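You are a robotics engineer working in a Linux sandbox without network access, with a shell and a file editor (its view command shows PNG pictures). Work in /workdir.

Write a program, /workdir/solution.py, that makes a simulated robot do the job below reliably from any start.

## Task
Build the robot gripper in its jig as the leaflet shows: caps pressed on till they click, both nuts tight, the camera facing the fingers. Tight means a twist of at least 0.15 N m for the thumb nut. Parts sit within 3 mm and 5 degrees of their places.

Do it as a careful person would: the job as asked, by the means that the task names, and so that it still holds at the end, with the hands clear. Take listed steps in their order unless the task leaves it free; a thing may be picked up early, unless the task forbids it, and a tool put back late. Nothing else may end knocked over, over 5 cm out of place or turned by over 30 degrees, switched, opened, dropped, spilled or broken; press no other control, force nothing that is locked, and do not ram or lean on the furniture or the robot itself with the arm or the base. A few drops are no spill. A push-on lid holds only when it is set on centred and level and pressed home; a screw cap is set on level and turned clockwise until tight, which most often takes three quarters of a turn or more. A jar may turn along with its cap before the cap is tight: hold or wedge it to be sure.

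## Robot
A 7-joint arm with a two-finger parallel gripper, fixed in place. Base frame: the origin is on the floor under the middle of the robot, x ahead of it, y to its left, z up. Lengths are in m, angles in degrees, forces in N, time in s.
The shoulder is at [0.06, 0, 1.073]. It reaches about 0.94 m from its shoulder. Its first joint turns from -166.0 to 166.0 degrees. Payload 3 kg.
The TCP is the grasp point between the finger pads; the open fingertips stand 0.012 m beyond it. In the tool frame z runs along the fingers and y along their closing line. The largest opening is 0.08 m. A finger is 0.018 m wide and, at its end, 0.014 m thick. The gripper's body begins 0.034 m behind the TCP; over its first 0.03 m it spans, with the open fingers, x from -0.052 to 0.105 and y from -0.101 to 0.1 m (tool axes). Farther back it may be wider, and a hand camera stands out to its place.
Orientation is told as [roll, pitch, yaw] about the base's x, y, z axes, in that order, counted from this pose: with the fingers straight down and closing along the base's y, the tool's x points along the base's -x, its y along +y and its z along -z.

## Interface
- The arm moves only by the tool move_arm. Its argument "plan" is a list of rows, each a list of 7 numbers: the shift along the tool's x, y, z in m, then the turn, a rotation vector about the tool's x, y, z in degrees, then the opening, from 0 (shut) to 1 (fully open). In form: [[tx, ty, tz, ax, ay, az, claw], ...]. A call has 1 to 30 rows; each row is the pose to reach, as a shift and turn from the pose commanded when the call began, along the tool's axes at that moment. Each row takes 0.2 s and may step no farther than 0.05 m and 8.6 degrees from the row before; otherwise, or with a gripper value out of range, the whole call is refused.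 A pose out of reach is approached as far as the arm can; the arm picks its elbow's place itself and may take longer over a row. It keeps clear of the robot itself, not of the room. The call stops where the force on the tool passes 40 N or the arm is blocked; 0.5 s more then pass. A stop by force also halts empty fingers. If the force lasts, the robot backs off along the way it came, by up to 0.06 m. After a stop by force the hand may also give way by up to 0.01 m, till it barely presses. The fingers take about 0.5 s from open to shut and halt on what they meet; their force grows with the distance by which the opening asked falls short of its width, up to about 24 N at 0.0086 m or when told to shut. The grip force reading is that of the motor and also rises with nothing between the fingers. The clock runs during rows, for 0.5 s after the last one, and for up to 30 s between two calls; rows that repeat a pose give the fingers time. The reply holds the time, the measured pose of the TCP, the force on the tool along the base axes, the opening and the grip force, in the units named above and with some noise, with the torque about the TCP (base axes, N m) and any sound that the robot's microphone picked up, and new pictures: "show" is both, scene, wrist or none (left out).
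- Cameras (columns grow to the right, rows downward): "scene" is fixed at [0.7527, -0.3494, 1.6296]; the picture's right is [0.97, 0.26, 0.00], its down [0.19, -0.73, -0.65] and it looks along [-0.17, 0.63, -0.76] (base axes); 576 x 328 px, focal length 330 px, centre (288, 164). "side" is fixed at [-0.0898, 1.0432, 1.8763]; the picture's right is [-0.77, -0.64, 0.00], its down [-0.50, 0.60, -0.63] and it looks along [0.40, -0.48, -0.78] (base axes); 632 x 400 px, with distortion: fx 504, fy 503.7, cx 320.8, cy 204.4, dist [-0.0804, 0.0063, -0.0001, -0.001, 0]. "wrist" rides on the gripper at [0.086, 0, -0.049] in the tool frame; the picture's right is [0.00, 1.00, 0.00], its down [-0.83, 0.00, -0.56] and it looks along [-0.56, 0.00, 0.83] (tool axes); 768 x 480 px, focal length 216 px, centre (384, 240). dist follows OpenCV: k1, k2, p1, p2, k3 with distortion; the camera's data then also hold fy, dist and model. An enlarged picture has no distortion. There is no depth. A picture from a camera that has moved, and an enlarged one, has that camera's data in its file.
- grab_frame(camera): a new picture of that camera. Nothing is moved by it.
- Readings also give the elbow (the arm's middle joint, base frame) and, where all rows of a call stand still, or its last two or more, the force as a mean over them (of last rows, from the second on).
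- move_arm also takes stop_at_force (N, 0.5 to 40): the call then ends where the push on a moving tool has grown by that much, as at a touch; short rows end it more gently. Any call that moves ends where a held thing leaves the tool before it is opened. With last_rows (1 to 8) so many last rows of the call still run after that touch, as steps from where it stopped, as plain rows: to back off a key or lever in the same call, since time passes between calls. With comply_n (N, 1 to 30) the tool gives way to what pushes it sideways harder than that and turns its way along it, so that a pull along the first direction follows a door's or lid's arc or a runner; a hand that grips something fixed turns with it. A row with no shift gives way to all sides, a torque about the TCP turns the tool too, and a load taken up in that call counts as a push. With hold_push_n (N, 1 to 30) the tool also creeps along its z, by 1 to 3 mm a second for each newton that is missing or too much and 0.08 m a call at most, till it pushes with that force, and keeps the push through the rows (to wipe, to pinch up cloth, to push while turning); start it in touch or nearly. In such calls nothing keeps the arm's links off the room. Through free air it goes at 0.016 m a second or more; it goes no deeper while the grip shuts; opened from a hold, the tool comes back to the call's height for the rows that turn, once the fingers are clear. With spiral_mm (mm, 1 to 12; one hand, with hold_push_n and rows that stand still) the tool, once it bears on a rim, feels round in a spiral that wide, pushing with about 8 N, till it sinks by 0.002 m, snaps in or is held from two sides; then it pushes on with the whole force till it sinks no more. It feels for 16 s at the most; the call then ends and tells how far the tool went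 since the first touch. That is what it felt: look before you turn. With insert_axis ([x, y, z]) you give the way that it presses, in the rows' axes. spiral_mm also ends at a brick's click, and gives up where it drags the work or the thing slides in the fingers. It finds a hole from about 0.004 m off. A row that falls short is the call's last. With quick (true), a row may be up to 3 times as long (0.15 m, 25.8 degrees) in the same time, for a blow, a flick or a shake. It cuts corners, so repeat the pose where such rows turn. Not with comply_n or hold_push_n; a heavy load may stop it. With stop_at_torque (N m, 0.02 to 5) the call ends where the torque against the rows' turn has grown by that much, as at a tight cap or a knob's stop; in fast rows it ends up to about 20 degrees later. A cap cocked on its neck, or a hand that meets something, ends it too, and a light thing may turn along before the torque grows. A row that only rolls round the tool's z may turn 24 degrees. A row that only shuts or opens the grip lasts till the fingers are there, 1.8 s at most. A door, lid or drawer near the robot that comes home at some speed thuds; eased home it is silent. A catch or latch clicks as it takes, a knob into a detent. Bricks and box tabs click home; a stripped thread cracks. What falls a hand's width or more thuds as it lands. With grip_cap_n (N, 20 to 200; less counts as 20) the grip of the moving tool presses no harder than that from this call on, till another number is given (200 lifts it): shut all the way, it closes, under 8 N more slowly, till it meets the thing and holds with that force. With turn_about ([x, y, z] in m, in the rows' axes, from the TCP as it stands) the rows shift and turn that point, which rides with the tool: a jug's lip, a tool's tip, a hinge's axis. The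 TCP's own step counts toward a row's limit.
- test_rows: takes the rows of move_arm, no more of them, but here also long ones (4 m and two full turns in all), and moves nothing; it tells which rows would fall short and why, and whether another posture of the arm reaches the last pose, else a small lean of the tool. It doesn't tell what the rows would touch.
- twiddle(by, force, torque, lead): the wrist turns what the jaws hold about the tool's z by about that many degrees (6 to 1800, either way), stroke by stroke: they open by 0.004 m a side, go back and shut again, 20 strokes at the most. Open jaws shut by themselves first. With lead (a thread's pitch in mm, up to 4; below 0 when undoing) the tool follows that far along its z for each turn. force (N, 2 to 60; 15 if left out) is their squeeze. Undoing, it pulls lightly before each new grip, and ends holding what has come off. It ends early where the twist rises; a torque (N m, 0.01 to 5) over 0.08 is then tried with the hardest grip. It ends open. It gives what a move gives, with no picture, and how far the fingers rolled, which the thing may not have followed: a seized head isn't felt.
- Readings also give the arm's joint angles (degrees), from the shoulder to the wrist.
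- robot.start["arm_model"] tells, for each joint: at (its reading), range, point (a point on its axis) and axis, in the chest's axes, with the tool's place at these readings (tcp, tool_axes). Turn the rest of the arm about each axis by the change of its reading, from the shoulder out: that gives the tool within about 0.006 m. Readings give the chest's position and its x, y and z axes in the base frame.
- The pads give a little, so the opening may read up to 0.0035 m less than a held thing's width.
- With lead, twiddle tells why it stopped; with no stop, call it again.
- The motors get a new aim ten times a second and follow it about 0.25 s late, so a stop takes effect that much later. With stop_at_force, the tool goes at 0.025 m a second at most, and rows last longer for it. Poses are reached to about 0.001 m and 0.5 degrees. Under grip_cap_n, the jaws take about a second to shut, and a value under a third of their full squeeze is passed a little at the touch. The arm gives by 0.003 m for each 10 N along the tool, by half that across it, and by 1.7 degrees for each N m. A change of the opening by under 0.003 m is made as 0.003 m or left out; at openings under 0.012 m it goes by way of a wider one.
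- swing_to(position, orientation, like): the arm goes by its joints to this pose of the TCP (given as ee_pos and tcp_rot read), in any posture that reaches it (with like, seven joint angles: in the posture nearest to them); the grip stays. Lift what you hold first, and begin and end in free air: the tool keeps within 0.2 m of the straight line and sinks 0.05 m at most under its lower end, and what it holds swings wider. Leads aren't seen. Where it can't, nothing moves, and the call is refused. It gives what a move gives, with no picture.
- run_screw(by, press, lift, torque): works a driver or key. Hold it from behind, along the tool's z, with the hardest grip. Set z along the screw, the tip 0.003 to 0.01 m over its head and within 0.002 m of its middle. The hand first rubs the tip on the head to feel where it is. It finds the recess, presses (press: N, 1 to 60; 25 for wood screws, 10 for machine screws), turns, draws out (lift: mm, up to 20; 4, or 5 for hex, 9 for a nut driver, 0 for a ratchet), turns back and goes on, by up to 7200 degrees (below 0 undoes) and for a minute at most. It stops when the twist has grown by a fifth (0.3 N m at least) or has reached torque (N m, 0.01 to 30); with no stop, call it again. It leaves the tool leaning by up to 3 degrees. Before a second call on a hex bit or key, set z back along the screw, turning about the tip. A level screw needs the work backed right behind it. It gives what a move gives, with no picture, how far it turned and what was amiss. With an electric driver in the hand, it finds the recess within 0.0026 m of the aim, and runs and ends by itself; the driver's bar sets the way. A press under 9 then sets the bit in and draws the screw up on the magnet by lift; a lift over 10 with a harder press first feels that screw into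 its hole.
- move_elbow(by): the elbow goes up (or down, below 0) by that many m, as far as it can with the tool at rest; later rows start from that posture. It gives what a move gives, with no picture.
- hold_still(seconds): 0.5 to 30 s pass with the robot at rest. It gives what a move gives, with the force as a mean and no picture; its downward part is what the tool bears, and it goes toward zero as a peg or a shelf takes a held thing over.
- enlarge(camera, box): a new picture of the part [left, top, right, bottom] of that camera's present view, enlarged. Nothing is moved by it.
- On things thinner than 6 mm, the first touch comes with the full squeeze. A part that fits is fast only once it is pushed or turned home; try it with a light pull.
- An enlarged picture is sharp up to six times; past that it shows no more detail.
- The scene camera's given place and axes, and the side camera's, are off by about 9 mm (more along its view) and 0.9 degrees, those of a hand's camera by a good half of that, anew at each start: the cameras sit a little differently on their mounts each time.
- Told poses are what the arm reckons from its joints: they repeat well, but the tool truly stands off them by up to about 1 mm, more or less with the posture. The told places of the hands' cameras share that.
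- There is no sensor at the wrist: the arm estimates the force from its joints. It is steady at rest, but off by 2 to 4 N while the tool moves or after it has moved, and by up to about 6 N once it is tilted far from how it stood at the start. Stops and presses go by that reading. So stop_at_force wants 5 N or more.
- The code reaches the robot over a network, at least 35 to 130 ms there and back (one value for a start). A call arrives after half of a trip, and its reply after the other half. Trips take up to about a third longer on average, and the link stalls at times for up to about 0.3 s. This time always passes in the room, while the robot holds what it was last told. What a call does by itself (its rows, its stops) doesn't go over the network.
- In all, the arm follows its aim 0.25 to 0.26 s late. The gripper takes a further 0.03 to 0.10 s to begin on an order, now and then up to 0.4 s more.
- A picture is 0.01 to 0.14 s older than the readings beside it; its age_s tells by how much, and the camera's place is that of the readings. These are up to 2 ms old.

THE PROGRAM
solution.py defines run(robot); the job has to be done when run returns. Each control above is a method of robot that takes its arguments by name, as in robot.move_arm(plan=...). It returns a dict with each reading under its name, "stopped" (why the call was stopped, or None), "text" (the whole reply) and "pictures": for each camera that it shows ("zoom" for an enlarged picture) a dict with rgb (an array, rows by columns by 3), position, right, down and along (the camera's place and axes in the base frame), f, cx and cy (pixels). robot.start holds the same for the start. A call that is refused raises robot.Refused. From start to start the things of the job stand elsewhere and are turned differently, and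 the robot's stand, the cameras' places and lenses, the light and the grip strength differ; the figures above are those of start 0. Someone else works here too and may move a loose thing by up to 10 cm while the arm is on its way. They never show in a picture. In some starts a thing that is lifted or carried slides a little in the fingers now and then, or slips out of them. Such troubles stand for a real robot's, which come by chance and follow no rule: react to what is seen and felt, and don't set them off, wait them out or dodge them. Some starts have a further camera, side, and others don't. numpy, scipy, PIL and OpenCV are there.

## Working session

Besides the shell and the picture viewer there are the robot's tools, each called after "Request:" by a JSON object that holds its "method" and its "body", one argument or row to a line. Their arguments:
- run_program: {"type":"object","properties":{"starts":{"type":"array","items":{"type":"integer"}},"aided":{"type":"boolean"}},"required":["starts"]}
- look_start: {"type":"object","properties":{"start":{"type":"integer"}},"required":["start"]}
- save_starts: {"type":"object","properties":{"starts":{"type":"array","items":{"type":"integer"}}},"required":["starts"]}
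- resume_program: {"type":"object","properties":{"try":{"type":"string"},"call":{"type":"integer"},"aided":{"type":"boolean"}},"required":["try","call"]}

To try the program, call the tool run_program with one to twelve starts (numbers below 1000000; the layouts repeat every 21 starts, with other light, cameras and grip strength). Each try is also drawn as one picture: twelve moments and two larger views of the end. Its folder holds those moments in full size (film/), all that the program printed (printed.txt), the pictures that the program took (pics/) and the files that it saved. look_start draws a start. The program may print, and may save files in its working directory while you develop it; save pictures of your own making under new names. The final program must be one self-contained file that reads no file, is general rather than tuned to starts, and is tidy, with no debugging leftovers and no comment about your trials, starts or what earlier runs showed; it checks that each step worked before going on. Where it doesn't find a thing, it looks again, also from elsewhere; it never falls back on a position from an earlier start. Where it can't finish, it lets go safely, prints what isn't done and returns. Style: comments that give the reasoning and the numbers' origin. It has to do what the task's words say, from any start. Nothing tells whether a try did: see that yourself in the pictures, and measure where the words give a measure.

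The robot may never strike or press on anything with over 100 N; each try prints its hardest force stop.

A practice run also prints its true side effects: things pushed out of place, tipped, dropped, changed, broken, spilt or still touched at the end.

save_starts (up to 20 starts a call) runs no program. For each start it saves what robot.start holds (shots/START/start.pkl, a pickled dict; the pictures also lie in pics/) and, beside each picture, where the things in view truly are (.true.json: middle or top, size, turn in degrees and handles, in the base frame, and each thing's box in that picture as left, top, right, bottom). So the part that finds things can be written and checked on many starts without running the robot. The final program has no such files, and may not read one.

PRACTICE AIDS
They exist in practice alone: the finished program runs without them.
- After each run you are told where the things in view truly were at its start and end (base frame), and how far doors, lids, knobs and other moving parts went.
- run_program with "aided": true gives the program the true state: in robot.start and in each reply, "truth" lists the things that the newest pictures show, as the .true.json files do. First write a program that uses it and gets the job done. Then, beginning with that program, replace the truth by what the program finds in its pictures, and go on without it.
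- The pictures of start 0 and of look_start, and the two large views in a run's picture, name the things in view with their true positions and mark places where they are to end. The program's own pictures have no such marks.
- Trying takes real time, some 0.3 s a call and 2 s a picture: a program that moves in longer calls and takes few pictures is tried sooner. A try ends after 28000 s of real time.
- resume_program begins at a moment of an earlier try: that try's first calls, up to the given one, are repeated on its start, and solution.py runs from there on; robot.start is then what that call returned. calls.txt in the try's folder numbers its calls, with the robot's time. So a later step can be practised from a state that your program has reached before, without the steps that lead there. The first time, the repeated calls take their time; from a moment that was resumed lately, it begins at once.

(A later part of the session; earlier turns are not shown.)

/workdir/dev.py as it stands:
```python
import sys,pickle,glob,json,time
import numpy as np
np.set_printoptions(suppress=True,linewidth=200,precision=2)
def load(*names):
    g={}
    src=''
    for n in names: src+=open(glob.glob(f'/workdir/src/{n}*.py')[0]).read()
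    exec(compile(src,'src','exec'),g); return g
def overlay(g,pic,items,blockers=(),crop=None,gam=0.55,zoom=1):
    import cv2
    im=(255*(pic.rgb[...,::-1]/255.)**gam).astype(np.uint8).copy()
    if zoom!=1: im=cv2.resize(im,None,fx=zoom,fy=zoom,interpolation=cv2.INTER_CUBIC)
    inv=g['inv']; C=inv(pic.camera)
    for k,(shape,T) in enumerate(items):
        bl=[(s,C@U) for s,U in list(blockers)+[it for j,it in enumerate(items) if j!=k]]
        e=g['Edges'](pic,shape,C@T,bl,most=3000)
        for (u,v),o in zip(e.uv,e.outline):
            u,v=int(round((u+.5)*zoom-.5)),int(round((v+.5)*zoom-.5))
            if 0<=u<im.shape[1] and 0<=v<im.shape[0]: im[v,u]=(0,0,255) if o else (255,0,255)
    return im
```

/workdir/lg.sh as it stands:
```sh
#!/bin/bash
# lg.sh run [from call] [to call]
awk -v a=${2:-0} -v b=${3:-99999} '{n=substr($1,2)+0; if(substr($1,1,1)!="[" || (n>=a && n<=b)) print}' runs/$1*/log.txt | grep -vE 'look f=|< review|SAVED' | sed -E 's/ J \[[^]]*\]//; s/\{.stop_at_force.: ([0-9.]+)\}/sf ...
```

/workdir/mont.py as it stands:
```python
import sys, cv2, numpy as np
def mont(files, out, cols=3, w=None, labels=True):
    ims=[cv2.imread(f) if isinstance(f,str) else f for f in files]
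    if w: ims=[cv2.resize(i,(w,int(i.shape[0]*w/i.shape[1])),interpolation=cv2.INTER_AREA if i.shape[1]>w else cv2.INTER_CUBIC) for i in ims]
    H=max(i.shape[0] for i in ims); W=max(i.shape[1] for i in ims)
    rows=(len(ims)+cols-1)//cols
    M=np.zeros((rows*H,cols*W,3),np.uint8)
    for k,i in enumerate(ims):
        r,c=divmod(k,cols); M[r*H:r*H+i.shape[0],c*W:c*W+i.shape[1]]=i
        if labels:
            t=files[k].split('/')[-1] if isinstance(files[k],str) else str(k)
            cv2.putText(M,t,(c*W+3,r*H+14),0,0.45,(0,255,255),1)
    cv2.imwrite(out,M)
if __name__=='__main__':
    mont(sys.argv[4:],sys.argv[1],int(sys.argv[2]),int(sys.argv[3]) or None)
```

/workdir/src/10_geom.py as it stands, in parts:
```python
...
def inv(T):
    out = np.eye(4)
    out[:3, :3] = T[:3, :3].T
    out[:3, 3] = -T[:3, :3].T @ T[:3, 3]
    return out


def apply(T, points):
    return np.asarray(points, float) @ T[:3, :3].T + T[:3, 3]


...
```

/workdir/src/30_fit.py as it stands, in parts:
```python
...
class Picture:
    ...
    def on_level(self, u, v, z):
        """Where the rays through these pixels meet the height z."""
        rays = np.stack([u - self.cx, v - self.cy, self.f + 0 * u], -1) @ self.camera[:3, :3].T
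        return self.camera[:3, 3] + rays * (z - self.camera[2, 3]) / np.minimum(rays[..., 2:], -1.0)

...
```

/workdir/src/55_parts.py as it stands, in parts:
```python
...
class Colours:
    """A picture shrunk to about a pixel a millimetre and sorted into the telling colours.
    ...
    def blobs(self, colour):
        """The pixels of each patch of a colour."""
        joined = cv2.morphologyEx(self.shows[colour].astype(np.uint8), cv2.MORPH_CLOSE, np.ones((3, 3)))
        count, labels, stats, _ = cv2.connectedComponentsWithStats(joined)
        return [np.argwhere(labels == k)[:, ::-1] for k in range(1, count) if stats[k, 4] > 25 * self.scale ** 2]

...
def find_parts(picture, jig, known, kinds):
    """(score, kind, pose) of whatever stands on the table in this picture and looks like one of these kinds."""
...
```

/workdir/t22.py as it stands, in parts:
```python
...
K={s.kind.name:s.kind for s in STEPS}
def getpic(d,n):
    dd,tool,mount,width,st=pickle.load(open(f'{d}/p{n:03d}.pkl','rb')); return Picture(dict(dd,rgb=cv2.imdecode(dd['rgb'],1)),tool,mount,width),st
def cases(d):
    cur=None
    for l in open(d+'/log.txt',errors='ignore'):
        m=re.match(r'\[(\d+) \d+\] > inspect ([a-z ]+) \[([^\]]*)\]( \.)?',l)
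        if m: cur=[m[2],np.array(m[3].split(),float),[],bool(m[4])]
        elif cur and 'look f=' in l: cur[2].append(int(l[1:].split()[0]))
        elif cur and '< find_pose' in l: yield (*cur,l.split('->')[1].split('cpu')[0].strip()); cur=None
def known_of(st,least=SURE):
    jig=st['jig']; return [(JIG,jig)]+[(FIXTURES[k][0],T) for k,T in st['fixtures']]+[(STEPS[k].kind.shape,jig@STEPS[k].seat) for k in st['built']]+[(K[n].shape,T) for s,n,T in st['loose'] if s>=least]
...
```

```bash
cd /workdir && for s in 19 24; do echo == $s; grep -a ' loose ' runs/031_start$s/log.txt | sed 's/ \+/ /g' | while read l; do echo "$(echo "$l" | cut -d']' -f1)] $(echo "$l" | grep -o 'cap [0-9.]* \[[^]]*\]' | awk '{print $2,$3,$4,$5}' | tr '\n' ';')"; done; grep -a fixtures runs/031_start$s/log.txt | tail -1 | cut -c1-400; done
```

```text
== 19
[32 180] 0.94 [133.4 82.5 0.;0.93 [119.3 124.1 0.;0.94 [349.1 -88.7 0.;0.92 [347.5 108.3 0.;
[66 305] 0.94 [133.4 82.5 0.;0.93 [119.3 124.1 0.;0.94 [349.1 -88.7 0.;0.92 [347.5 108.3 0.;
[113 437] 0.94 [133.4 82.5 0.;0.93 [119.3 124.1 0.;0.94 [349.1 -88.7 0.;0.92 [347.5 108.3 0.;
[166 578] 0.94 [133.4 82.5 0.;0.93 [119.3 124.1 0.;0.94 [349.1 -88.7 0.;0.92 [347.5 108.3 0.;
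[183 626] 0.94 [133.4 82.5 0.;0.93 [119.3 124.1 0.;0.94 [349.1 -88.7 0.;0.92 [347.5 108.3 0.;
[217 1326] 0.94 [133.4 82.5 0.;0.93 [119.3 124.1 0.;0.94 [349.1 -88.7 0.;0.92 [347.5 108.3 0.;
[234 1377] 0.94 [133.4 82.5 0.;0.93 [119.3 124.1 0.;0.94 [349.1 -88.7 0.;0.92 [347.5 108.3 0.;
[268 1504] 0.94 [133.4 82.5 0.;0.93 [119.3 124.1 0.;0.94 [349.1 -88.7 0.;
[284 1550] 0.94 [133.4 82.5 0.;0.93 [119.3 124.1 0.;0.94 [349.1 -88.7 0.;
[317 1657] 0.94 [133.4 82.5 0.;0.93 [119.3 124.1 0.;0.94 [349.1 -88.7 0.;
[333 1709] 0.94 [349.1 -88.7 0.;0.93 [119.2 124. 0.;
[349 1767] 0.94 [349.1 -88.7 0.;
[424 2089] 
[20 58]       fixtures [-22.5 270.7   0.    3.1   0. ] [382.9 228.8   0.    0.3   0. ] [-456.8  367.4    0.     0.     0. ] [-405.3   -0.3    0.     0.     0. ] jig [441.98 385.27 735.27 -45.01] mount [-0.27  9.18 -0.13  0.41 -0.15 -0.34]
== 24
[32 194] 0.95 [ 188.3 -142.8;0.93 [ 107.7 -156.7;0.93 [186. 84.6 0.;0.95 [ 425.6 -102.3;
[49 240] 0.95 [ 188.3 -142.8;0.93 [ 107.7 -156.7;0.93 [186. 84.6 0.;0.95 [ 425.6 -102.3;
[68 286] 0.95 [ 188.3 -142.8;0.93 [ 107.7 -156.7;0.93 [186. 84.6 0.;0.95 [ 425.6 -102.3;
[103 386] 0.95 [ 188.3 -142.8;0.93 [ 107.7 -156.7;0.93 [186. 84.6 0.;0.95 [ 425.6 -102.3;
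[120 437] 0.95 [ 188.3 -142.8;0.93 [ 107.7 -156.7;0.93 [186. 84.6 0.;0.95 [ 425.6 -102.3;
[154 542] 0.95 [ 188.3 -142.8;0.93 [ 107.7 -156.7;0.93 [186. 84.6 0.;0.95 [ 425.6 -102.3;
[188 1231] 0.95 [ 188.3 -142.8;0.93 [ 107.7 -156.7;0.95 [ 425.6 -102.3;0.93 [185.4 84.9 0.;
[205 1283] 0.95 [ 188.3 -142.8;0.93 [ 107.7 -156.7;0.95 [ 425.6 -102.3;0.93 [185.4 84.9 0.;
[240 1395] 0.95 [ 188.3 -142.8;0.93 [ 107.7 -156.7;0.95 [ 425.6 -102.3;0.93 [185.4 84.9 0.;
[287 1546] 0.95 [ 188.3 -142.8;0.93 [ 107.7 -156.7;0.95 [ 425.6 -102.3;0.93 [185.4 84.9 0.;0.48 [-412.8 31.8 0.;0.35 [-444.4 2.7 0.;
[336 1711] 0.95 [ 425.6 -102.3;0.48 [-412.8 31.8 0.;0.35 [-444.4 2.7 0.;1.00 [ 62.1 53.8;0.95 [ 187.5 -142.4;
[369 1840] 0.95 [ 425.6 -102.3;0.48 [-412.8 31.8 0.;0.35 [-444.4 2.7 0.;1.00 [ 62.1 53.8;0.78 [34.5 14.7 0.;
[387 1912] 0.48 [-412.8 31.8 0.;0.35 [-444.4 2.7 0.;1.00 [ 62.1 53.8;0.78 [34.5 14.7 0.;
[20 67]       fixtures [-24.1 267.5   0.    6.4   0. ] [378.3 236.    0.    4.5   0. ] [-457.2  369.2    0.     0.     0. ] [-405.     0.4    0.     0.     0. ] jig [477.77 420.57 734.92 -45.  ] mount [ 1.01  3.64 -4.66  0.47 -0.17  0.33]
```

```bash
cd /workdir && cat > t30.py <<'EOF'
"""t30.py run kind call...: show the blobs that search sees in these pictures"""
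from t22 import *
d=glob.glob('runs/'+sys.argv[1])[0]; kind=K[sys.argv[2]]; ims=[]
for n in map(int,sys.argv[3:]):
    if not os.path.exists(f'{d}/p{n:03d}.pkl'): continue
    p,st=getpic(d,n); jig=st['jig']; kn=known_of(st); c=Colours(p,jig,kn)
    im=(255*(p.rgb[...,::-1]/255.)**0.6).astype(np.uint8).copy()
    for b in c.blobs(kind.colour):
        odd=math.log(len(b)/c.scale**2/kind.area); uv=(b.mean(0)+.5)/c.shrink
        pt=apply(inv(jig),c.on_level(b.mean(0),c.table+6))
        if abs(odd)<2:
            print(n,pt.round(0),'odd %.2f'%odd); cv2.circle(im,tuple(int(v) for v in uv),14,(0,0,255),1)
    print(n,'upright',[(round(s,2),apply(inv(jig),T[:3,3]).round(0)) for s,_,T in find_parts(p,jig,kn,[kind])])
    ims.append(im)
mont(ims,'v/a.png',3,640)
EOF
python t30.py 031_start19 cap $(seq 425 436)
```

```text
426 [-348. -151.    6.] odd -0.79
426 upright []
427 upright []
429 [-335. -150.    6.] odd -0.34
429 [-86. -24.   6.] odd 0.93
429 [ 23. -94.   6.] odd -1.43
429 [  9. -93.   6.] odd -1.83
429 [ -6. -92.   6.] odd -0.76
429 [-22. -93.   6.] odd -1.16
429 [ 78. -92.   6.] odd -1.71
429 [-38.  21.   6.] odd -0.70
429 [-18.  53.   6.] odd -1.03
429 upright []
430 [-86.  24.   6.] odd 0.51
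430 [-38.  22.   6.] odd -1.01
430 [-17.  51.   6.] odd -1.50
430 upright []
432 [ 85. -37.   6.] odd 0.05
432 [-79. -93.   6.] odd -1.25
432 [ 21. -93.   6.] odd -0.69
432 [-10. -93.   6.] odd 0.38
432 [  7. -67.   6.] odd -0.14
432 [ 52. -25.   6.] odd -0.69
432 [44. 21.  6.] odd 0.18
432 [60. 53.  6.] odd -0.07
432 [-27.  62.   6.] odd -0.28
432 upright []
433 [85. 33.  6.] odd -0.28
433 [52. -9.  6.] odd -1.28
433 [44. 21.  6.] odd 0.22
433 [57. 66.  6.] odd 0.88
433 [-27. 101.   6.] odd 1.29
433 [346. 108.   6.] odd 0.29
433 [ 43. 127.   6.] odd -0.67
433 [275. 250.   6.] odd -1.09
433 upright [(0.9, array([348., 109.,   0.]))]
435 [465. -70.   6.] odd -1.52
435 upright []
436 [348. 108.   6.] odd 0.25
436 upright [(0.93, array([347., 109.,   0.]))]
```

View /workdir/v/a.png

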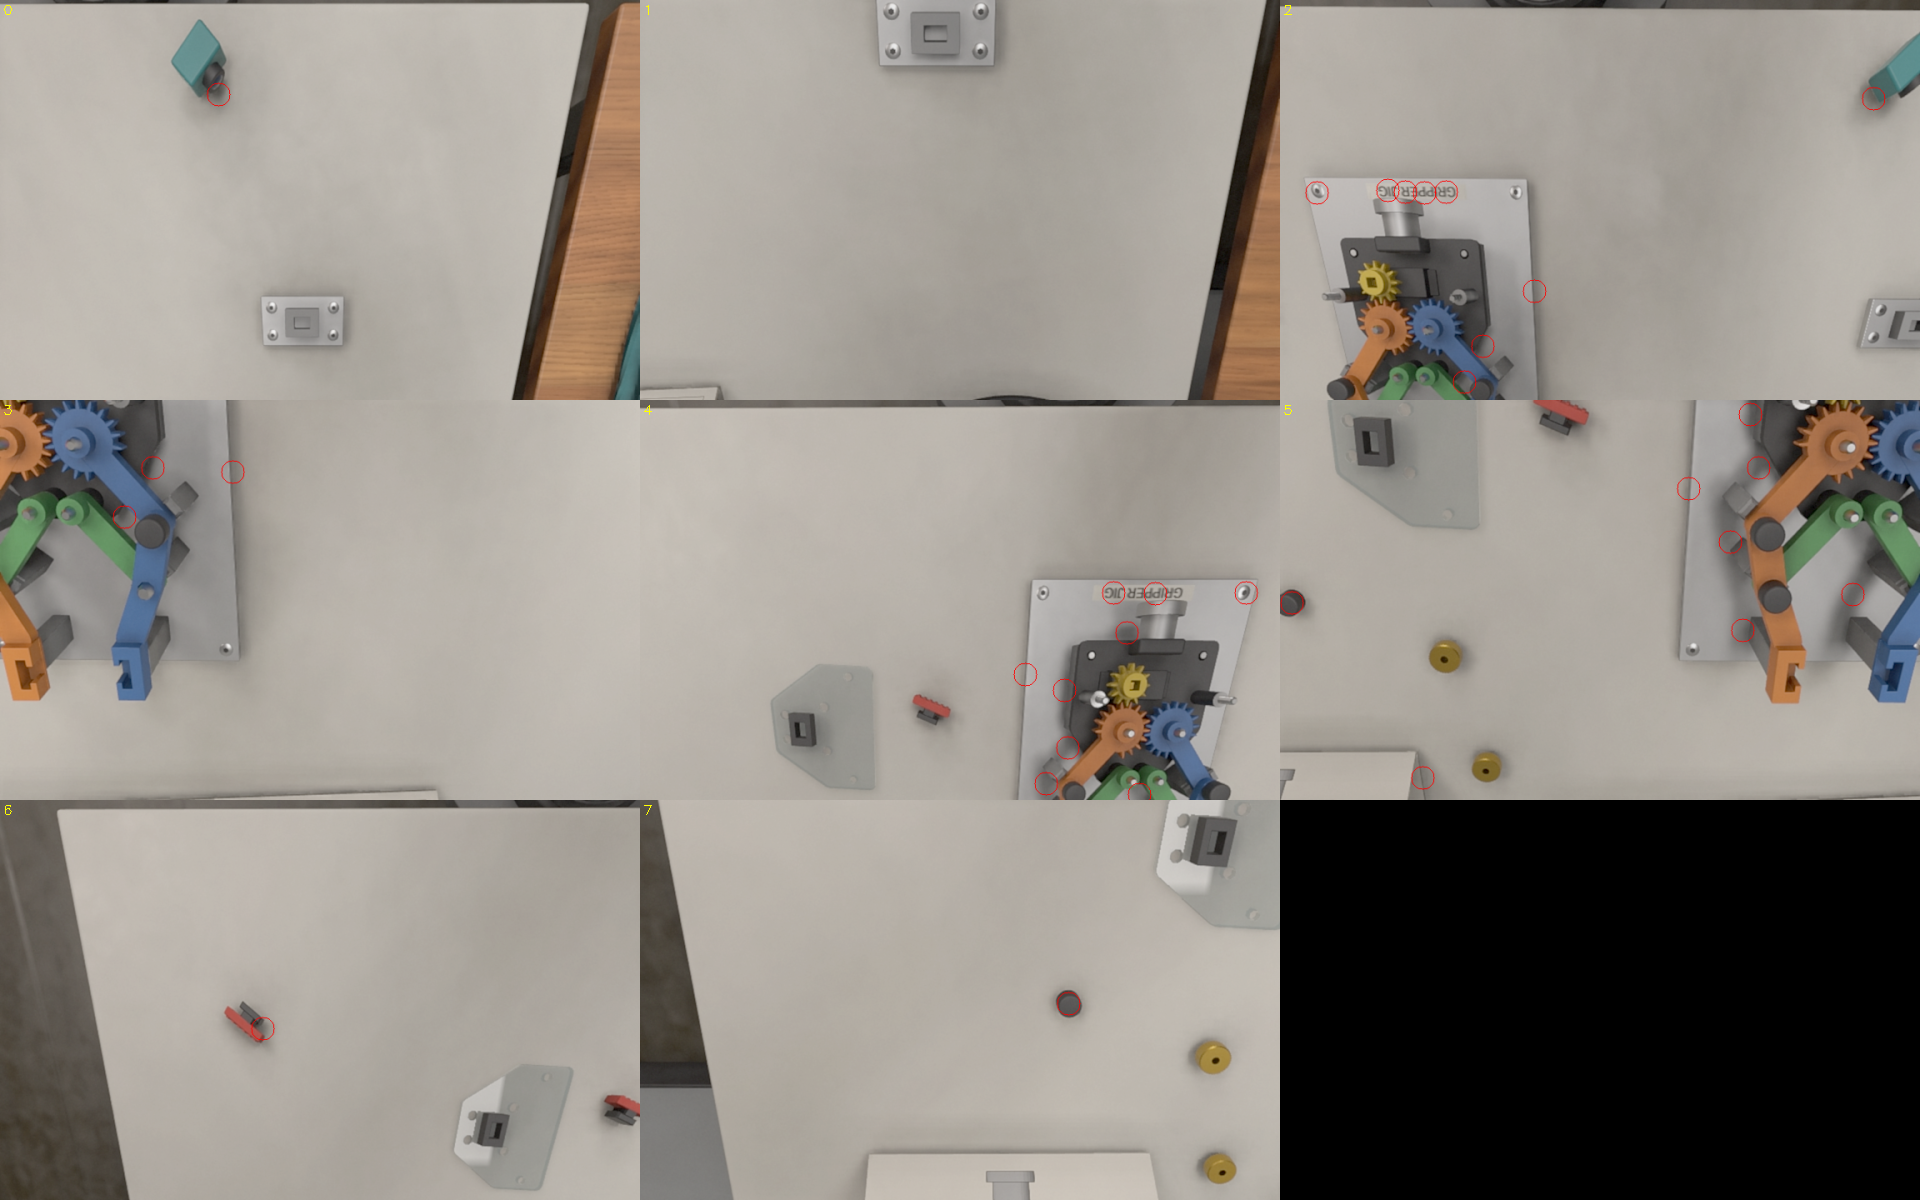

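```bash
cd /workdir && grep -aH '< find_pose' runs/03[01]_*/log.txt | sed 's/runs\///; s/\/log.txt:/ /; s/ \+/ /g; s/< find_pose//' | awk '{s=$0; sub(/.*-> \(/,"",s); split(s,a,","); if (a[1]<0.9) print}' | cut -c1-130; grep -a '< find_pose' runs/03[01]_*/log.txt | wc -l; W=200 ./lg.sh 031_start24 293 318 | grep -aE '\] [<>] '|cut -c1-170
```

```text
030_start1 [48 171]  pad -> (0.85, [ 63.1 181.2 0.5 43.3 0.2]) cpu 2.9
030_start1 [127 352]  pinion -> (0.81, [-128.6 -43.5 0.3 177.9 0.1]) cpu 2.4
030_start1 [434 1103]  pad -> (0.75, [ -33.3 125.2 67. -178.1 2.5]) cpu 2.4
030_start10 [299 859]  pad -> (0.69, [ 29.9 125.3 66.9 -0.3 0.2]) cpu 2.3
030_start11 [407 1033]  pad -> (0.69, [ 31. 125.8 67.1 -1. 1.6]) cpu 2.0
030_start11 [435 1103]  pad -> (0.76, [ -31.3 126.4 67. -178.7 2. ]) cpu 2.3
030_start12 [343 919]  pad -> (0.66, [ 32.3 126.3 66.6 -1.5 0.2]) cpu 2.7
030_start12 [366 983]  pad -> (0.73, [ -31.7 126.3 66.9 -178.6 2. ]) cpu 2.3
030_start13 [341 919]  pad -> (0.76, [ -31.9 126.4 66.9 -178.6 2. ]) cpu 2.7
030_start14 [296 849]  pad -> (0.66, [ 30.5 123.3 65.5 -1.6 0.3]) cpu 2.3
030_start14 [327 924]  pad -> (0.75, [ -33.5 125.9 65.6 -177.2 0.5]) cpu 2.4
030_start14 [362 1001]  nut -> (0.76, [ 99.6 -53.6 -4.6 46.9 0.6]) cpu 1.6
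030_start14 [407 1557]  nut -> (0.73, [ 99.5 -53.3 -4.5 44. 0.4]) cpu 1.9
030_start2 [392 1086]  pad -> (0.71, [ 30.9 124.1 67.5 -0.1 2.8]) cpu 2.1
030_start2 [431 1276]  pad -> (0.72, [ -34.1 126.7 67.1 -176.8 0.6]) cpu 2.2
030_start2 [473 1409]  pad -> (0.74, [ -32.5 126.5 67.1 -178.6 0.6]) cpu 2.3
030_start5 [300 730]  pinion -> (0.81, [ -92.8 -159.7 0.5 112.4 0.2]) cpu 2.7
030_start5 [530 1296]  pad -> (0.72, [ 33.7 126.6 68.1 -2.5 3.2]) cpu 2.1
030_start5 [552 1355]  pad -> (0.72, [ -32.1 126.2 68. -178.3 0.8]) cpu 2.4
030_start6 [321 861]  pad -> (0.78, [ -32.8 125.6 67. -179.1 0.5]) cpu 2.5
030_start7 [131 363]  blue gear link -> (0.87, [-468.1 -48.5 0.1 -124.6 0.2]) cpu 3.1
030_start7 [148 406]  blue gear link -> (0.85, [-390.3 -79.6 0. -136.9 0.2]) cpu 3.2
030_start7 [165 449]  blue gear link -> (0.85, [-338.8 -60.4 -0.1 -159.9 0.2]) cpu 2.7
030_start7 [342 927]  pad -> (0.71, [ 33.2 126.6 67.2 -3.2 1.2]) cpu 2.3
030_start7 [372 1057]  pad -> (0.78, [ -31.3 125.6 67.2 -178.6 2.4]) cpu 2.3
030_start8 [61 202]  frame -> (0.35, [-19.6 -11.4 -29.1 15.1 4.3]) cpu 1.9
030_start8 [70 224]  frame -> (0.28, [ 13. -44. -31.4 -94.2 7.7]) cpu 2.3
030_start8 [78 245]  frame -> (0.28, [ 74.7 283.6 84.1 18.3 80.6]) cpu 3.3
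030_start8 [86 269]  frame -> (0.22, [ 13.6 207.6 74. 61.5 153.2]) cpu 3.0
030_start8 [95 293]  frame -> (0.29, [-20.1 -55.1 -28.5 151.6 4.7]) cpu 1.9
030_start8 [102 314]  frame -> (0.20, [ 94.8 -24.2 47.6 64.8 118.2]) cpu 2.5
030_start8 [122 354]  frame -> (0.26, [-10.5 -33.1 45.6 -13.5 172. ]) cpu 1.9
030_start8 [129 373]  frame -> (0.23, [-16.2 -29.1 -34. 88.5 9.6]) cpu 1.9
030_start8 [136 394]  frame -> (0.20, [-34.4 -53.7 -24.7 137.7 10.6]) cpu 2.0
030_start8 [158 436]  frame -> (0.27, [402. 288.5 4.6 12.3 172.4]) cpu 2.4
030_start8 [165 455]  frame -> (0.30, [-17.6 -17.6 32.9 165.3 156.3]) cpu 2.1
030_start8 [174 479]  frame -> (0.21, [111.7 291.6 58.4 14.3 168.4]) cpu 3.2
030_start8 [194 521]  frame -> (0.24, [-38.1 5.5 -29.5 22.3 10.9]) cpu 2.0
030_start8 [201 540]  frame -> (0.14, [-299.2 -143.5 28.8 -176.6 166. ]) cpu 1.9
030_start8 [208 560]  frame -> (0.22, [-27.2 -1.3 -28.6 -33.3 2.1]) cpu 2.0
030_start8 [228 597]  frame -> (0.66, [-31.9 -11.6 39.8 140.1 179.9]) cpu 1.9
030_start9 [184 543]  orange finger -> (0.83, [195.6 170.1 -1.7 73.2 0.2]) cpu 2.8
030_start9 [346 981]  pad -> (0.74, [ 31.9 126.2 66.6 -0.4 3.3]) cpu 2.5
030_start9 [525 1427]  pad -> (0.88, [184. 98.7 12.2 88. 89.6]) cpu 2.6
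030_start9 [585 1575]  pad -> (0.89, [184.2 99.7 12.2 66.1 89.7]) cpu 2.5
030_start9 [667 1779]  pad -> (0.89, [176.2 82.5 12.2 71.5 90.3]) cpu 2.2
031_start15 [68 331]  frame -> (0.88, [-168. -0.4 -0.2 20.1 0. ]) cpu 9.2
031_start15 [154 569]  blue gear link -> (0.86, [-125.4 1. -0.3 153.6 0.2]) cpu 7.6
031_start16 [50 273]  frame -> (0.86, [-109. -10.7 13.9 76.8 16.8]) cpu 9.4
031_start16 [83 358]  servo -> (0.86, [-218.4 -16.2 -0.1 42.7 0.1]) cpu 7.1
031_start16 [138 508]  orange gear link -> (0.82, [182.4 28.3 -0.2 174. 0.2]) cpu 7.1
031_start18 [50 242]  frame -> (0.88, [-192.5 18.2 -0.2 -8.5 0. ]) cpu 9.0
031_start18 [67 297]  frame -> (0.89, [-155.8 -7.1 -0.3 -9.5 0. ]) cpu 9.2
031_start19 [49 258]  frame -> (0.80, [-299.4 113.4 -0.5 -23.6 0. ]) cpu 9.5
031_start19 [83 358]  servo -> (0.78, [ -8.9 -123.7 -0.7 -92.7 0.1]) cpu 8.0
031_start19 [131 489]  pinion -> (0.82, [-260.9 -59.8 -0.4 78.4 0.4]) cpu 5.4
031_start19 [148 539]  pinion -> (0.80, [-247.3 -69.5 -0.4 79.9 0.4]) cpu 5.4
031_start19 [200 1271]  blue gear link -> (0.80, [-387.7 -79.9 -0.7 -66.3 0.2]) cpu 6.7
031_start19 [301 1608]  blue finger -> (0.86, [-53.5 41.1 62.6 0.5 0.4]) cpu 6.5
031_start19 [442 2137]  cap -> (0.10, [ 44.7 -45.7 15.9 40.6 84.8]) cpu 3.9
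031_start19 [449 2161]  cap -> (0.06, [ 51.4 60.7 12.6 -127.6 118.7]) cpu 2.5
031_start19 [456 2185]  cap -> (0.63, [ 1.3 -61. 64.6 18.9 108.4]) cpu 3.6
031_start21 [133 484]  orange gear link -> (0.81, [ 62.5 -0. 27.6 -33.6 89.9]) cpu 6.5
031_start22 [95 395]  servo -> (0.85, [ -79.7 -122.1 -0.8 21.5 0.2]) cpu 6.3
031_start22 [120 473]  servo -> (0.54, [ 7.7 -30.5 13.7 0.1 0.8]) cpu 5.4
031_start22 [155 578]  orange gear link -> (0.68, [162.1 -7.7 -0.9 35.6 0.1]) cpu 7.4
031_start24 [86 339]  pinion -> (0.85, [-219.7 81.6 0. -65.8 0.2]) cpu 6.8
031_start24 [137 494]  blue gear link -> (0.82, [-72.9 -30.2 10.2 146.8 11.3]) cpu 7.3
031_start24 [304 1592]  cap -> (0.55, [ 40.2 4.2 45.4 -116.2 121.3]) cpu 3.1
031_start24 [311 1620]  cap -> (0.20, [ 61.8 -37.7 14.1 88.7 108.7]) cpu 4.0
031_start24 [318 1649]  cap -> (0.64, [ 62.1 53.8 20.7 132.5 117.1]) cpu 4.2
031_start24 [398 1980]  cap -> (0.59, [-236.7 271.3 73. -60.8 98.3]) cpu 3.7
031_start24 [409 2016]  cap -> (0.61, [-335.2 121.7 13.7 78.4 176.3]) cpu 3.6
031_start24 [416 2043]  cap -> (0.66, [-19.5 54.4 21.2 22.1 155.1]) cpu 3.7
031_start24 [436 2113]  cap -> (0.69, [334. 274.6 93.7 163.1 100.4]) cpu 2.7
031_start25 [76 325]  servo -> (0.65, [ 8.3 -30.3 13.3 0. 0.9]) cpu 6.7
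031_start25 [111 437]  orange gear link -> (0.81, [ 16. -125.3 -0.9 -7.1 0.3]) cpu 7.9
031_start29 [97 397]  servo -> (0.86, [-324.9 -129.7 18.5 -30.5 76.1]) cpu 6.5
031_start29 [163 579]  orange gear link -> (0.77, [214.8 -63.2 -0.6 118.6 0.3]) cpu 7.1
031_start29 [203 1287]  blue gear link -> (0.75, [-228.7 62.5 -0.5 144.3 0.3]) cpu 7.3
031_start30 [129 452]  orange gear link -> (0.86, [119.6 29.4 -0.2 -45.8 0.1]) cpu 7.0
031_start30 [163 545]  blue gear link -> (0.84, [-350.6 -38.4 -0.5 -31.7 0.1]) cpu 6.9
031_start30 [479 2118]  pad -> (0.88, [351.3 -50.3 0.2 2.1 0.1]) cpu 4.8
031_start35 [50 272]  frame -> (0.86, [-65.6 -21.1 23.9 7.9 28.2]) cpu 7.0
031_start35 [99 422]  frame -> (0.86, [-66.9 -25.1 23.7 11.5 27.9]) cpu 6.3
031_start35 [123 516]  frame -> (0.87, [-67. -29.4 23.6 13.7 27.8]) cpu 5.9
031_start35 [209 1350]  pinion -> (0.82, [-345.6 -57.2 -0. 118. 0.2]) cpu 5.3
031_start35 [505 2318]  pad -> (0.87, [ 219. -11.8 0.4 -102.6 0.1]) cpu 4.8
031_start38 [50 250]  frame -> (0.86, [-146.6 -11.6 -0.3 1.5 0.1]) cpu 9.0
031_start38 [99 379]  pinion -> (0.82, [-155.6 -113.7 -0.2 63. 0.2]) cpu 5.6
031_start38 [116 428]  pinion -> (0.83, [-127.8 -127.9 -0.7 55.5 0.2]) cpu 5.3
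031_start38 [168 577]  blue gear link -> (0.82, [-315.2 17.5 -1.3 168.6 0.1]) cpu 7.9
031_start38 [305 1607]  cap -> (0.63, [ 58.1 37.7 77.4 46.7 127.8]) cpu 4.0
031_start38 [316 1640]  cap -> (0.25, [ 90.8 22.4 20.2 -102.7 125.3]) cpu 2.9
031_start38 [323 1665]  cap -> (0.64, [ 58.2 38. 77.2 -59. 126. ]) cpu 4.3
031_start38 [334 1702]  cap -> (0.22, [ 85. 24.7 14.3 -91.7 83.8]) cpu 3.1
031_start38 [341 1731]  cap -> (0.14, [ 37.9 -40.5 28. -129.9 17.6]) cpu 4.0
031_start38 [348 1763]  cap -> (0.59, [ 64.6 33. 74.2 -124.3 89.3]) cpu 4.3
031_start38 [357 1795]  cap -> (0.47, [ 67.5 52.2 19.2 -46.3 83.2]) cpu 3.0
031_start38 [605 2714]  pad -> (0.88, [ 273.2 -104. -0.6 -97.3 0.1]) cpu 4.6
031_start38 [645 2843]  cover -> (0.81, [119.2 9.6 7.1 -96.5 10.1]) cpu 5.8
176
[293 1558] < close_on cap 1.00 [185.5 84.4 -0.1 45. 0. ] grasp(hold (0, 0, 6) w16 tool [ 0. 0. 14. 60.] lean 0 open 26.0 cost 0.0 turn 10) -> True
[293 1558] < pick cap 0.93 [185.4 84.9 0. 45. 0. ] -> True
[293 1558] > insert cap of the right gear link
[295 1566] < insert LOST
[295 1566] > recover
[296 1568] > search cap [ 72.5 39.2 103. ]
[298 1571] > inspect cap [46.8 15.4 16. ]
[304 1592] < find_pose cap -> (0.55, [ 40.2 4.2 45.4 -116.2 121.3])
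[304 1592] < inspect cap [46.8 15.4 16. ] -> None
[304 1592] > inspect cap [ 54.6 -27.8 16. ]
[311 1620] < find_pose cap -> (0.20, [ 61.8 -37.7 14.1 88.7 108.7])
[311 1620] < inspect cap [ 54.6 -27.8 16. ] -> None
[311 1620] > inspect cap [85.6 35.4 8. ]
[318 1649] < find_pose cap -> (0.64, [ 62.1 53.8 20.7 132.5 117.1])
[318 1649] < inspect cap [85.6 35.4 8. ] -> cap 1.00 [ 62.1 53.8 20.7 132.5 117.1]
[318 1649] < search cap [ 72.5 39.2 103. ] -> cap 1.00 [ 62.1 53.8 20.7 132.5 117.1]
[318 1649] < recover -> cap 1.00 [ 62.1 53.8 20.7 132.5 117.1]
[318 1650] < drag_plan cap -> None
[318 1651] < next_part cap of the right gear link -> cap 0.93 [ 107.7 -156.7 0. 45. 0. ]
[318 1651] > pick cap 0.93 [ 107.7 -156.7 0. 45. 0. ]
```

```bash
cd /workdir && python t30.py 031_start24 cap $(seq 294 299) $(seq 417 429); cat src/57_kinds.py
```

```text
298 [161. -83.   6.] odd -1.11
298 [ 85. -76.   6.] odd -0.87
298 [ 22. -94.   6.] odd -0.78
298 [  4. -93.   6.] odd -0.71
298 [ 86. -26.   6.] odd -1.03
298 [  8. -68.   6.] odd -0.31
298 [ 53. -28.   6.] odd 0.44
298 [-79. -93.   6.] odd -1.48
298 [217.  67.   6.] odd 0.60
298 [85. 36.  6.] odd -1.02
298 [45. 17.  6.] odd -0.17
298 [54. 83.  6.] odd 1.10
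298 [411. 236.   6.] odd -1.30
298 [383. 233.   6.] odd -1.85
298 [-28. 101.   6.] odd 1.08
298 [302. 243.   6.] odd 0.25
298 [ 76. 143.   6.] odd -1.76
298 [312. 356.   6.] odd -0.10
298 [106. 279.   6.] odd -1.31
298 upright [(0.92, array([217.,  67.,   0.]))]
419 upright []
420 [-234.  260.    6.] odd -1.21
420 upright []
422 [-85. -29.   6.] odd 0.68
422 [ 79. -93.   6.] odd -0.97
422 [-74. -92.   6.] odd -1.31
422 [ 24. -94.   6.] odd -0.49
422 [ -8. -93.   6.] odd 0.59
422 [-40.  24.   6.] odd -0.28
422 [-19.  54.   6.] odd -0.84
422 upright []
423 [-85.  34.   6.] odd 0.21
423 [-37.  22.   6.] odd -1.35
423 [-19.  54.   6.] odd -0.84
423 [-319.  117.    6.] odd -0.97
423 [-40. 262.   6.] odd -1.62
423 [  1. 268.   6.] odd -1.91
423 upright []
425 [ -61. -102.    6.] odd -1.81
425 [ 86. -24.   6.] odd 1.06
425 [-79. -94.   6.] odd -1.31
425 [ 22. -94.   6.] odd -0.96
425 [ -6. -93.   6.] odd -0.12
425 [-27. -94.   6.] odd -1.79
425 [  8. -66.   6.] odd -0.26
425 [ 52. -25.   6.] odd -0.05
425 [44. 22.  6.] odd 0.29
425 [60. 55.  6.] odd 0.42
425 [-32.  67.   6.] odd -0.96
425 [216.  63.   6.] odd -0.08
425 upright [(0.83, array([217.,  66.,   0.]))]
426 [86. 55.  6.] odd 0.80
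426 [53. -8.  6.] odd -0.88
426 [44. 21.  6.] odd 0.31
426 [54. 84.  6.] odd 1.52
426 [217.  66.   6.] odd 0.34
426 [-28. 101.   6.] odd 1.30
426 [ 77. 143.   6.] odd -1.97
426 [328. 228.   6.] odd 0.02
426 [270. 249.   6.] odd -1.89
426 [-28. 264.   6.] odd -0.27
426 upright [(0.96, array([217.,  66.,   0.]))]
428 [ 270. -114.    6.] odd -0.50
428 [404.  63.   6.] odd -1.65
428 [218.  65.   6.] odd 0.34
428 upright [(0.87, array([216.,  67.,   0.]))]
429 [404.  62.   6.] odd -1.55
429 [224.  66.   6.] odd -0.40
429 [355. 230.   6.] odd -0.06
429 [456. 238.   6.] odd -1.40
429 [488. 261.   6.] odd -1.85
429 upright [(0.63, array([216.,  67.,   0.]))]
# ---------------------------------------------------------------- the parts and the leaflet's steps

# A hold: its middle in the part's axes, how far the fingertips go past that, the ways along which the jaws can
# close, the width between them, how much worse it is than the part's best hold, and how far aside the jaws may be.
Hold = collections.namedtuple("Hold", "middle depth closings width cost leeway", defaults=(0, 3))


def across(*angles):
    return tuple((*heading(angle + flip), 0.0) for angle in angles for flip in (0, 180))


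ALONG_X, ALONG_Y, ALONG_Z, ANY_WAY = across(0), across(90), ((0, 0, 1), (0, 0, -1)), across(*range(0, 180, 10))


class Kind:
    """A sort of part: its shape, the colour to find it by, the turn after which it is the same, and its holds.

    twins: turns after which it looks nearly the same, and which only a close picture tells apart.
    """

    def __init__(self, name, shape, colour, period, holds, twins=()):
        self.name, self.shape, self.colour, self.period, self.twins = name, shape, colour, period, twins
        self.holds = [Hold(*hold) for hold in holds]
        plan = paint((300, 300), lambda points: points[:, :2] + 150, (0, 0, 1e4), shape, np.eye(4))
        rows, columns = np.nonzero((np.array(["", *shape.colours]) == colour)[plan])
        height = np.mean([c[2] for c, shade in zip(shape.centres, shape.colours) if shade == colour])
        self.middle = np.array([columns.mean() - 150, rows.mean() - 150, height])     # of what has that colour
        self.area, self.radius = len(rows), np.linalg.norm(shape.corners - self.middle, axis=1).max()
        lattice = np.mgrid[-90:90:6, -90:110:6, 1:60:6].reshape(3, -1).T
        self.body = np.r_[shape.corners, shape.points[::6], lattice[shape.contains(lattice)]]


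def link_kind(name, colour, tooth_angles=()):
    holds = [((0, 0, 15), 3.8, ANY_WAY, 14), ((36, 0, 5), 3.2, ALONG_Y, 14, 1), ((36, 0, 4.9), 6, ALONG_Z, 9.75, 3)]
    if not tooth_angles:
        holds.append(((LINK / 2, 0, 5), 3.2, ALONG_X, LINK + 14, 4))
    return Kind(name, link_shape(colour, tooth_angles), colour, 360, holds)


def finger_kind(colour, side):
    root, middle, tip = (5 * side, 21, 5), (14.6 * side, 50, 5), (21.5 * side, SLOT[1], 10)
    holds = [(root, 3.2, across(-13.2 * side), 16), (middle, 3.2, across(-22.5 * side), 16, 0.5),
             (tip, 4, ALONG_X, 15.8, 3), ((*tip[:2], 14), 2.6, ALONG_Y, 34, 3), (middle, 6, ALONG_Z, 10, 3)]
    return Kind(colour + " finger", finger_shape(colour, side), colour, 360, holds)


# The cheapest holds are those that leave the fingers room at the seat; the others serve for parts that have fallen.
FRAME = Kind("frame", frame_shape(), "black", 360,       # across two pins near its middle, or by its block
             [((0, 0, 32), 8, ALONG_X, 41), ((0, -55, 23), 6, ALONG_X, 31.2, 4),
              ((14, 17, 32), 8, across(103.2), 40, 3), ((-14, 17, 32), 8, across(76.8), 40, 3)])
SERVO = Kind("servo", servo_shape(), "black", 360,       # a stud stands beside its seat, so the first hold is offset
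             [((0, -9.5, 34), 3.5, ALONG_X, 39.6, 1, 0), ((0, 0, 34), 3.5, ALONG_X, 39.6),
              ((0, 0, 30), 8, ALONG_Y, 19.7), ((0, 0, 27.75), 5.5, ALONG_X, 51.6, 1)], [180])
PINION = Kind("pinion", pinion_shape(), "yellow", 90,
              [((0, 0, 14.5), 3.3, ANY_WAY, 16), ((0, 0, 4.3), 2.6, ANY_WAY, 27.2, 3)], [30, 60])
ORANGE_LINK = link_kind("orange gear link", "orange", range(50, 311, 20))
BLUE_LINK = link_kind("blue gear link", "blue", range(40, 321, 20))
GUIDE = link_kind("guide link", "green")
ORANGE_FINGER, BLUE_FINGER = finger_kind("orange", -1), finger_kind("blue", 1)
CAP = Kind("cap", cap_shape(), "black", 0, [((0, 0, 6), 3.8, ANY_WAY, 16)])
PAD = Kind("pad", pad_shape(), "red", 360,
           [((-5.6, 0, 15), 3.5, ALONG_X, 16.2), ((-10, 0, 15), 3.5, ALONG_Y, 31.9, 1),
            ((-5.6, 0, 11), 7, ALONG_X, 16.2, 2), ((-10, 0, 11), 4, ALONG_Y, 31.9, 3), ((0, 0, 13), 3, ALONG_Y, 18, 3)])
COVER = Kind("cover", cover_shape(), "black", 360,
             [((0, 17, 13), 4.8, ALONG_X, 25.6), ((0, 17, 13), 4.8, ALONG_Y, 17.7, 0.5)])
NUT = Kind("nut", nut_shape(), "yellow", 0, [((0, 0, 8.8), 4.2, ANY_WAY, 21.6)])
CAMERA = Kind("camera", camera_shape(), "teal", 360,
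              [((0, 0, 24), 7, ALONG_X, 29.9), ((0, 2.9, 24), 7, ALONG_Y, 23.8, 1.5)], [180])


class Step:
    """A part and its seat in the jig's axes.

    entry: how far above its seat it may first touch something. hosts: two of its points, each with the step whose
    part carries it (None: the jig). slide: how far above its seat it may be let go, being guided by then.
    catch: how far above its seat it stops until it is pressed or screwed down.
    """

    def __init__(self, name, kind, seat, entry, hosts, slide=0.0, catch=0.0):
        self.name, self.kind, self.seat, self.entry = name, kind, seat, entry
        self.hosts, self.slide, self.catch = hosts, slide, catch


def on(host):
    return [((0, 0, 0), host), ((20, 0, 0), host)]


def leaflet():
    """The steps in the leaflet's order. Its last step has the nuts and the camera: the nuts need the room first."""
    frame = Step("frame", FRAME, pose(z=31.4), 9.4, on(None), 3)
    servo = Step("servo", SERVO, frame.seat @ pose(8, -30, -18.2), 26.5, on(frame), 8)
    pinion = Step("pinion", PINION, servo.seat @ pose(10, 0, 40.3), 9.8, on(servo), 2)
    gears, guides, fingers, caps, pads = [], [], [], [], []
    for side, word, gear_kind, kind in ((1, "right", ORANGE_LINK, ORANGE_FINGER), (-1, "left", BLUE_LINK, BLUE_FINGER)):
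        gear, guide = (Step(f"{word} {name} link", link, pose(side * x, y, 52.8, 90 - side * (90 - LINK_ANGLE)), 27.6,
                            [((0, 0, 0), frame), ((LINK, 0, 0), None)], 3)
                       for name, link, (x, y) in (("gear", gear_kind, GEAR_PIVOT), ("guide", GUIDE, GUIDE_PIVOT)))
        finger = Step(f"{word} finger", kind, pose(*apply(gear.seat, (LINK, 0, 9.75))), 17.3,
                      [((0, 0, 0), gear), ((-8 * side, 34, 0), guide)], 3)
        gears, guides, fingers = gears + [gear], guides + [guide], fingers + [finger]
        caps += [Step(f"cap of the {link.name}", CAP, link.seat @ pose(LINK, 0, 20), 7, on(link), catch=1.7)
                 for link in (gear, guide)]
        pads += [Step(f"{word} pad", PAD, finger.seat @ pose(-side * SLOT[0], SLOT[1], 3.2, 90 - 90 * side), 13.9,
                      on(finger), 5)]
    cover = Step("cover", COVER, frame.seat @ pose(z=42), 17, on(frame), 2)
    nuts = [Step(f"{word} nut", NUT, cover.seat @ pose(side * STUD[0], STUD[1], 5.9), 11.1, on(frame), catch=5.4)
            for side, word in ((1, "right"), (-1, "left"))]
    camera = Step("camera", CAMERA, cover.seat @ pose(0, 17, 8), 11.9, on(cover))
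    return [frame, servo, pinion, *gears, *guides, *fingers, *caps, *pads, cover, *nuts, camera]


STEPS = leaflet()
```

```bash
cd /workdir && free -m; cat /sys/fs/cgroup/memory.max /sys/fs/cgroup/memory.peak /sys/fs/cgroup/memory.events 2>/dev/null; for s in 15 16 18 21 22 25; do echo == $s; tail -3 runs/031_start$s/log.txt | cut -c1-200; ls runs/031_start$s | grep -v '^[ops][0-9]' | tr '\n' ' '; done; df -h /workdir | tail -1; du -sh runs
```

```text
               total        used        free      shared  buff/cache   available
Mem:            3984         382        3475          13         362        3602
Swap:              0           0           0
== 15
[182 647]     move_arm 12  t411 [409.9 531.8 974.7] [ 0.2  7.9 86.9] F [-0.1 -0.5  0.3] w79.6 g0 J [ 12  39  57  96 -36  73  -8]  
[183 648]     look f=371
[183 1248] > inspect guide link [-131.7   -2.     8. ]
log.txt pics printed.txt solution.py == 16
[170 584]     look f=394
[171 587]     move_arm 21  t398 [178.2 623.2 828. ] [   0.2   -0.2 -126.1] F [ 0.3  0.5 -1.6] w79.8 g0 J [  24   64   66  103  -67   63 -118]  
[172 588]     look f=391
log.txt pics printed.txt solution.py == 18
[178 594] < close_on guide link 1.00 [145.3 -30.1   6.6  71.   90.4] grasp(hold (27.5, 0, 5) w69.0 tool [ 27.5  11.3   7.2 -90. ] lean 44 open 77.0 cost 11.6 turn None) -> True cpu 0.0
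[178 594] < pick guide link 1.00 [145.4 -30.1   6.4  70.8  89.9] -> True cpu 0.9
[178 594] > put_down
log.txt pics printed.txt solution.py == 21
[139 504] < close_on orange gear link 1.00 [ 63.4  -0.3  27.6 -33.6  89.6] grasp(hold (36, 0, 4.9) w9.75 tool [ 32.4 -10.    4.9 172.8] lean 90 open 19.8 cost 21.5 turn None) -> True cpu 0.0
[139 504] < pick orange gear link 1.00 [ 62.5  -0.   27.6 -33.6  89.9] -> True cpu 0.7
[139 504] > put_down
log.txt pics printed.txt solution.py == 22
[172 625]     look f=861
[172 626] < measure . . -> . cpu 0.1
[172 626]       fit sup 0.79 share 0.76 n 1441 x [ 0.19 -0.12  0.49 -0.06  0.03  0.03  0.2   0.16 -0.1   0.39  0.19  0.06  0.7  -0.35 -0.43] err [0.06 0.06 0.06 0.04 0.03 0.04]
log.txt pics printed.txt solution.py == 25
[173 615]     look f=581
[174 618]     move_arm 22  t390 [598.9 353.3 828.2] [   0.1    0.  -171.7] F [-0.2  0.7  0.3] w80.0 g0 J [ -17   58   59  101  -59   58 -122]  
[175 619]     look f=611
log.txt pics printed.txt solution.py /dev/vda        252G  5.6G   76G   7% /
4.2G	runs
```

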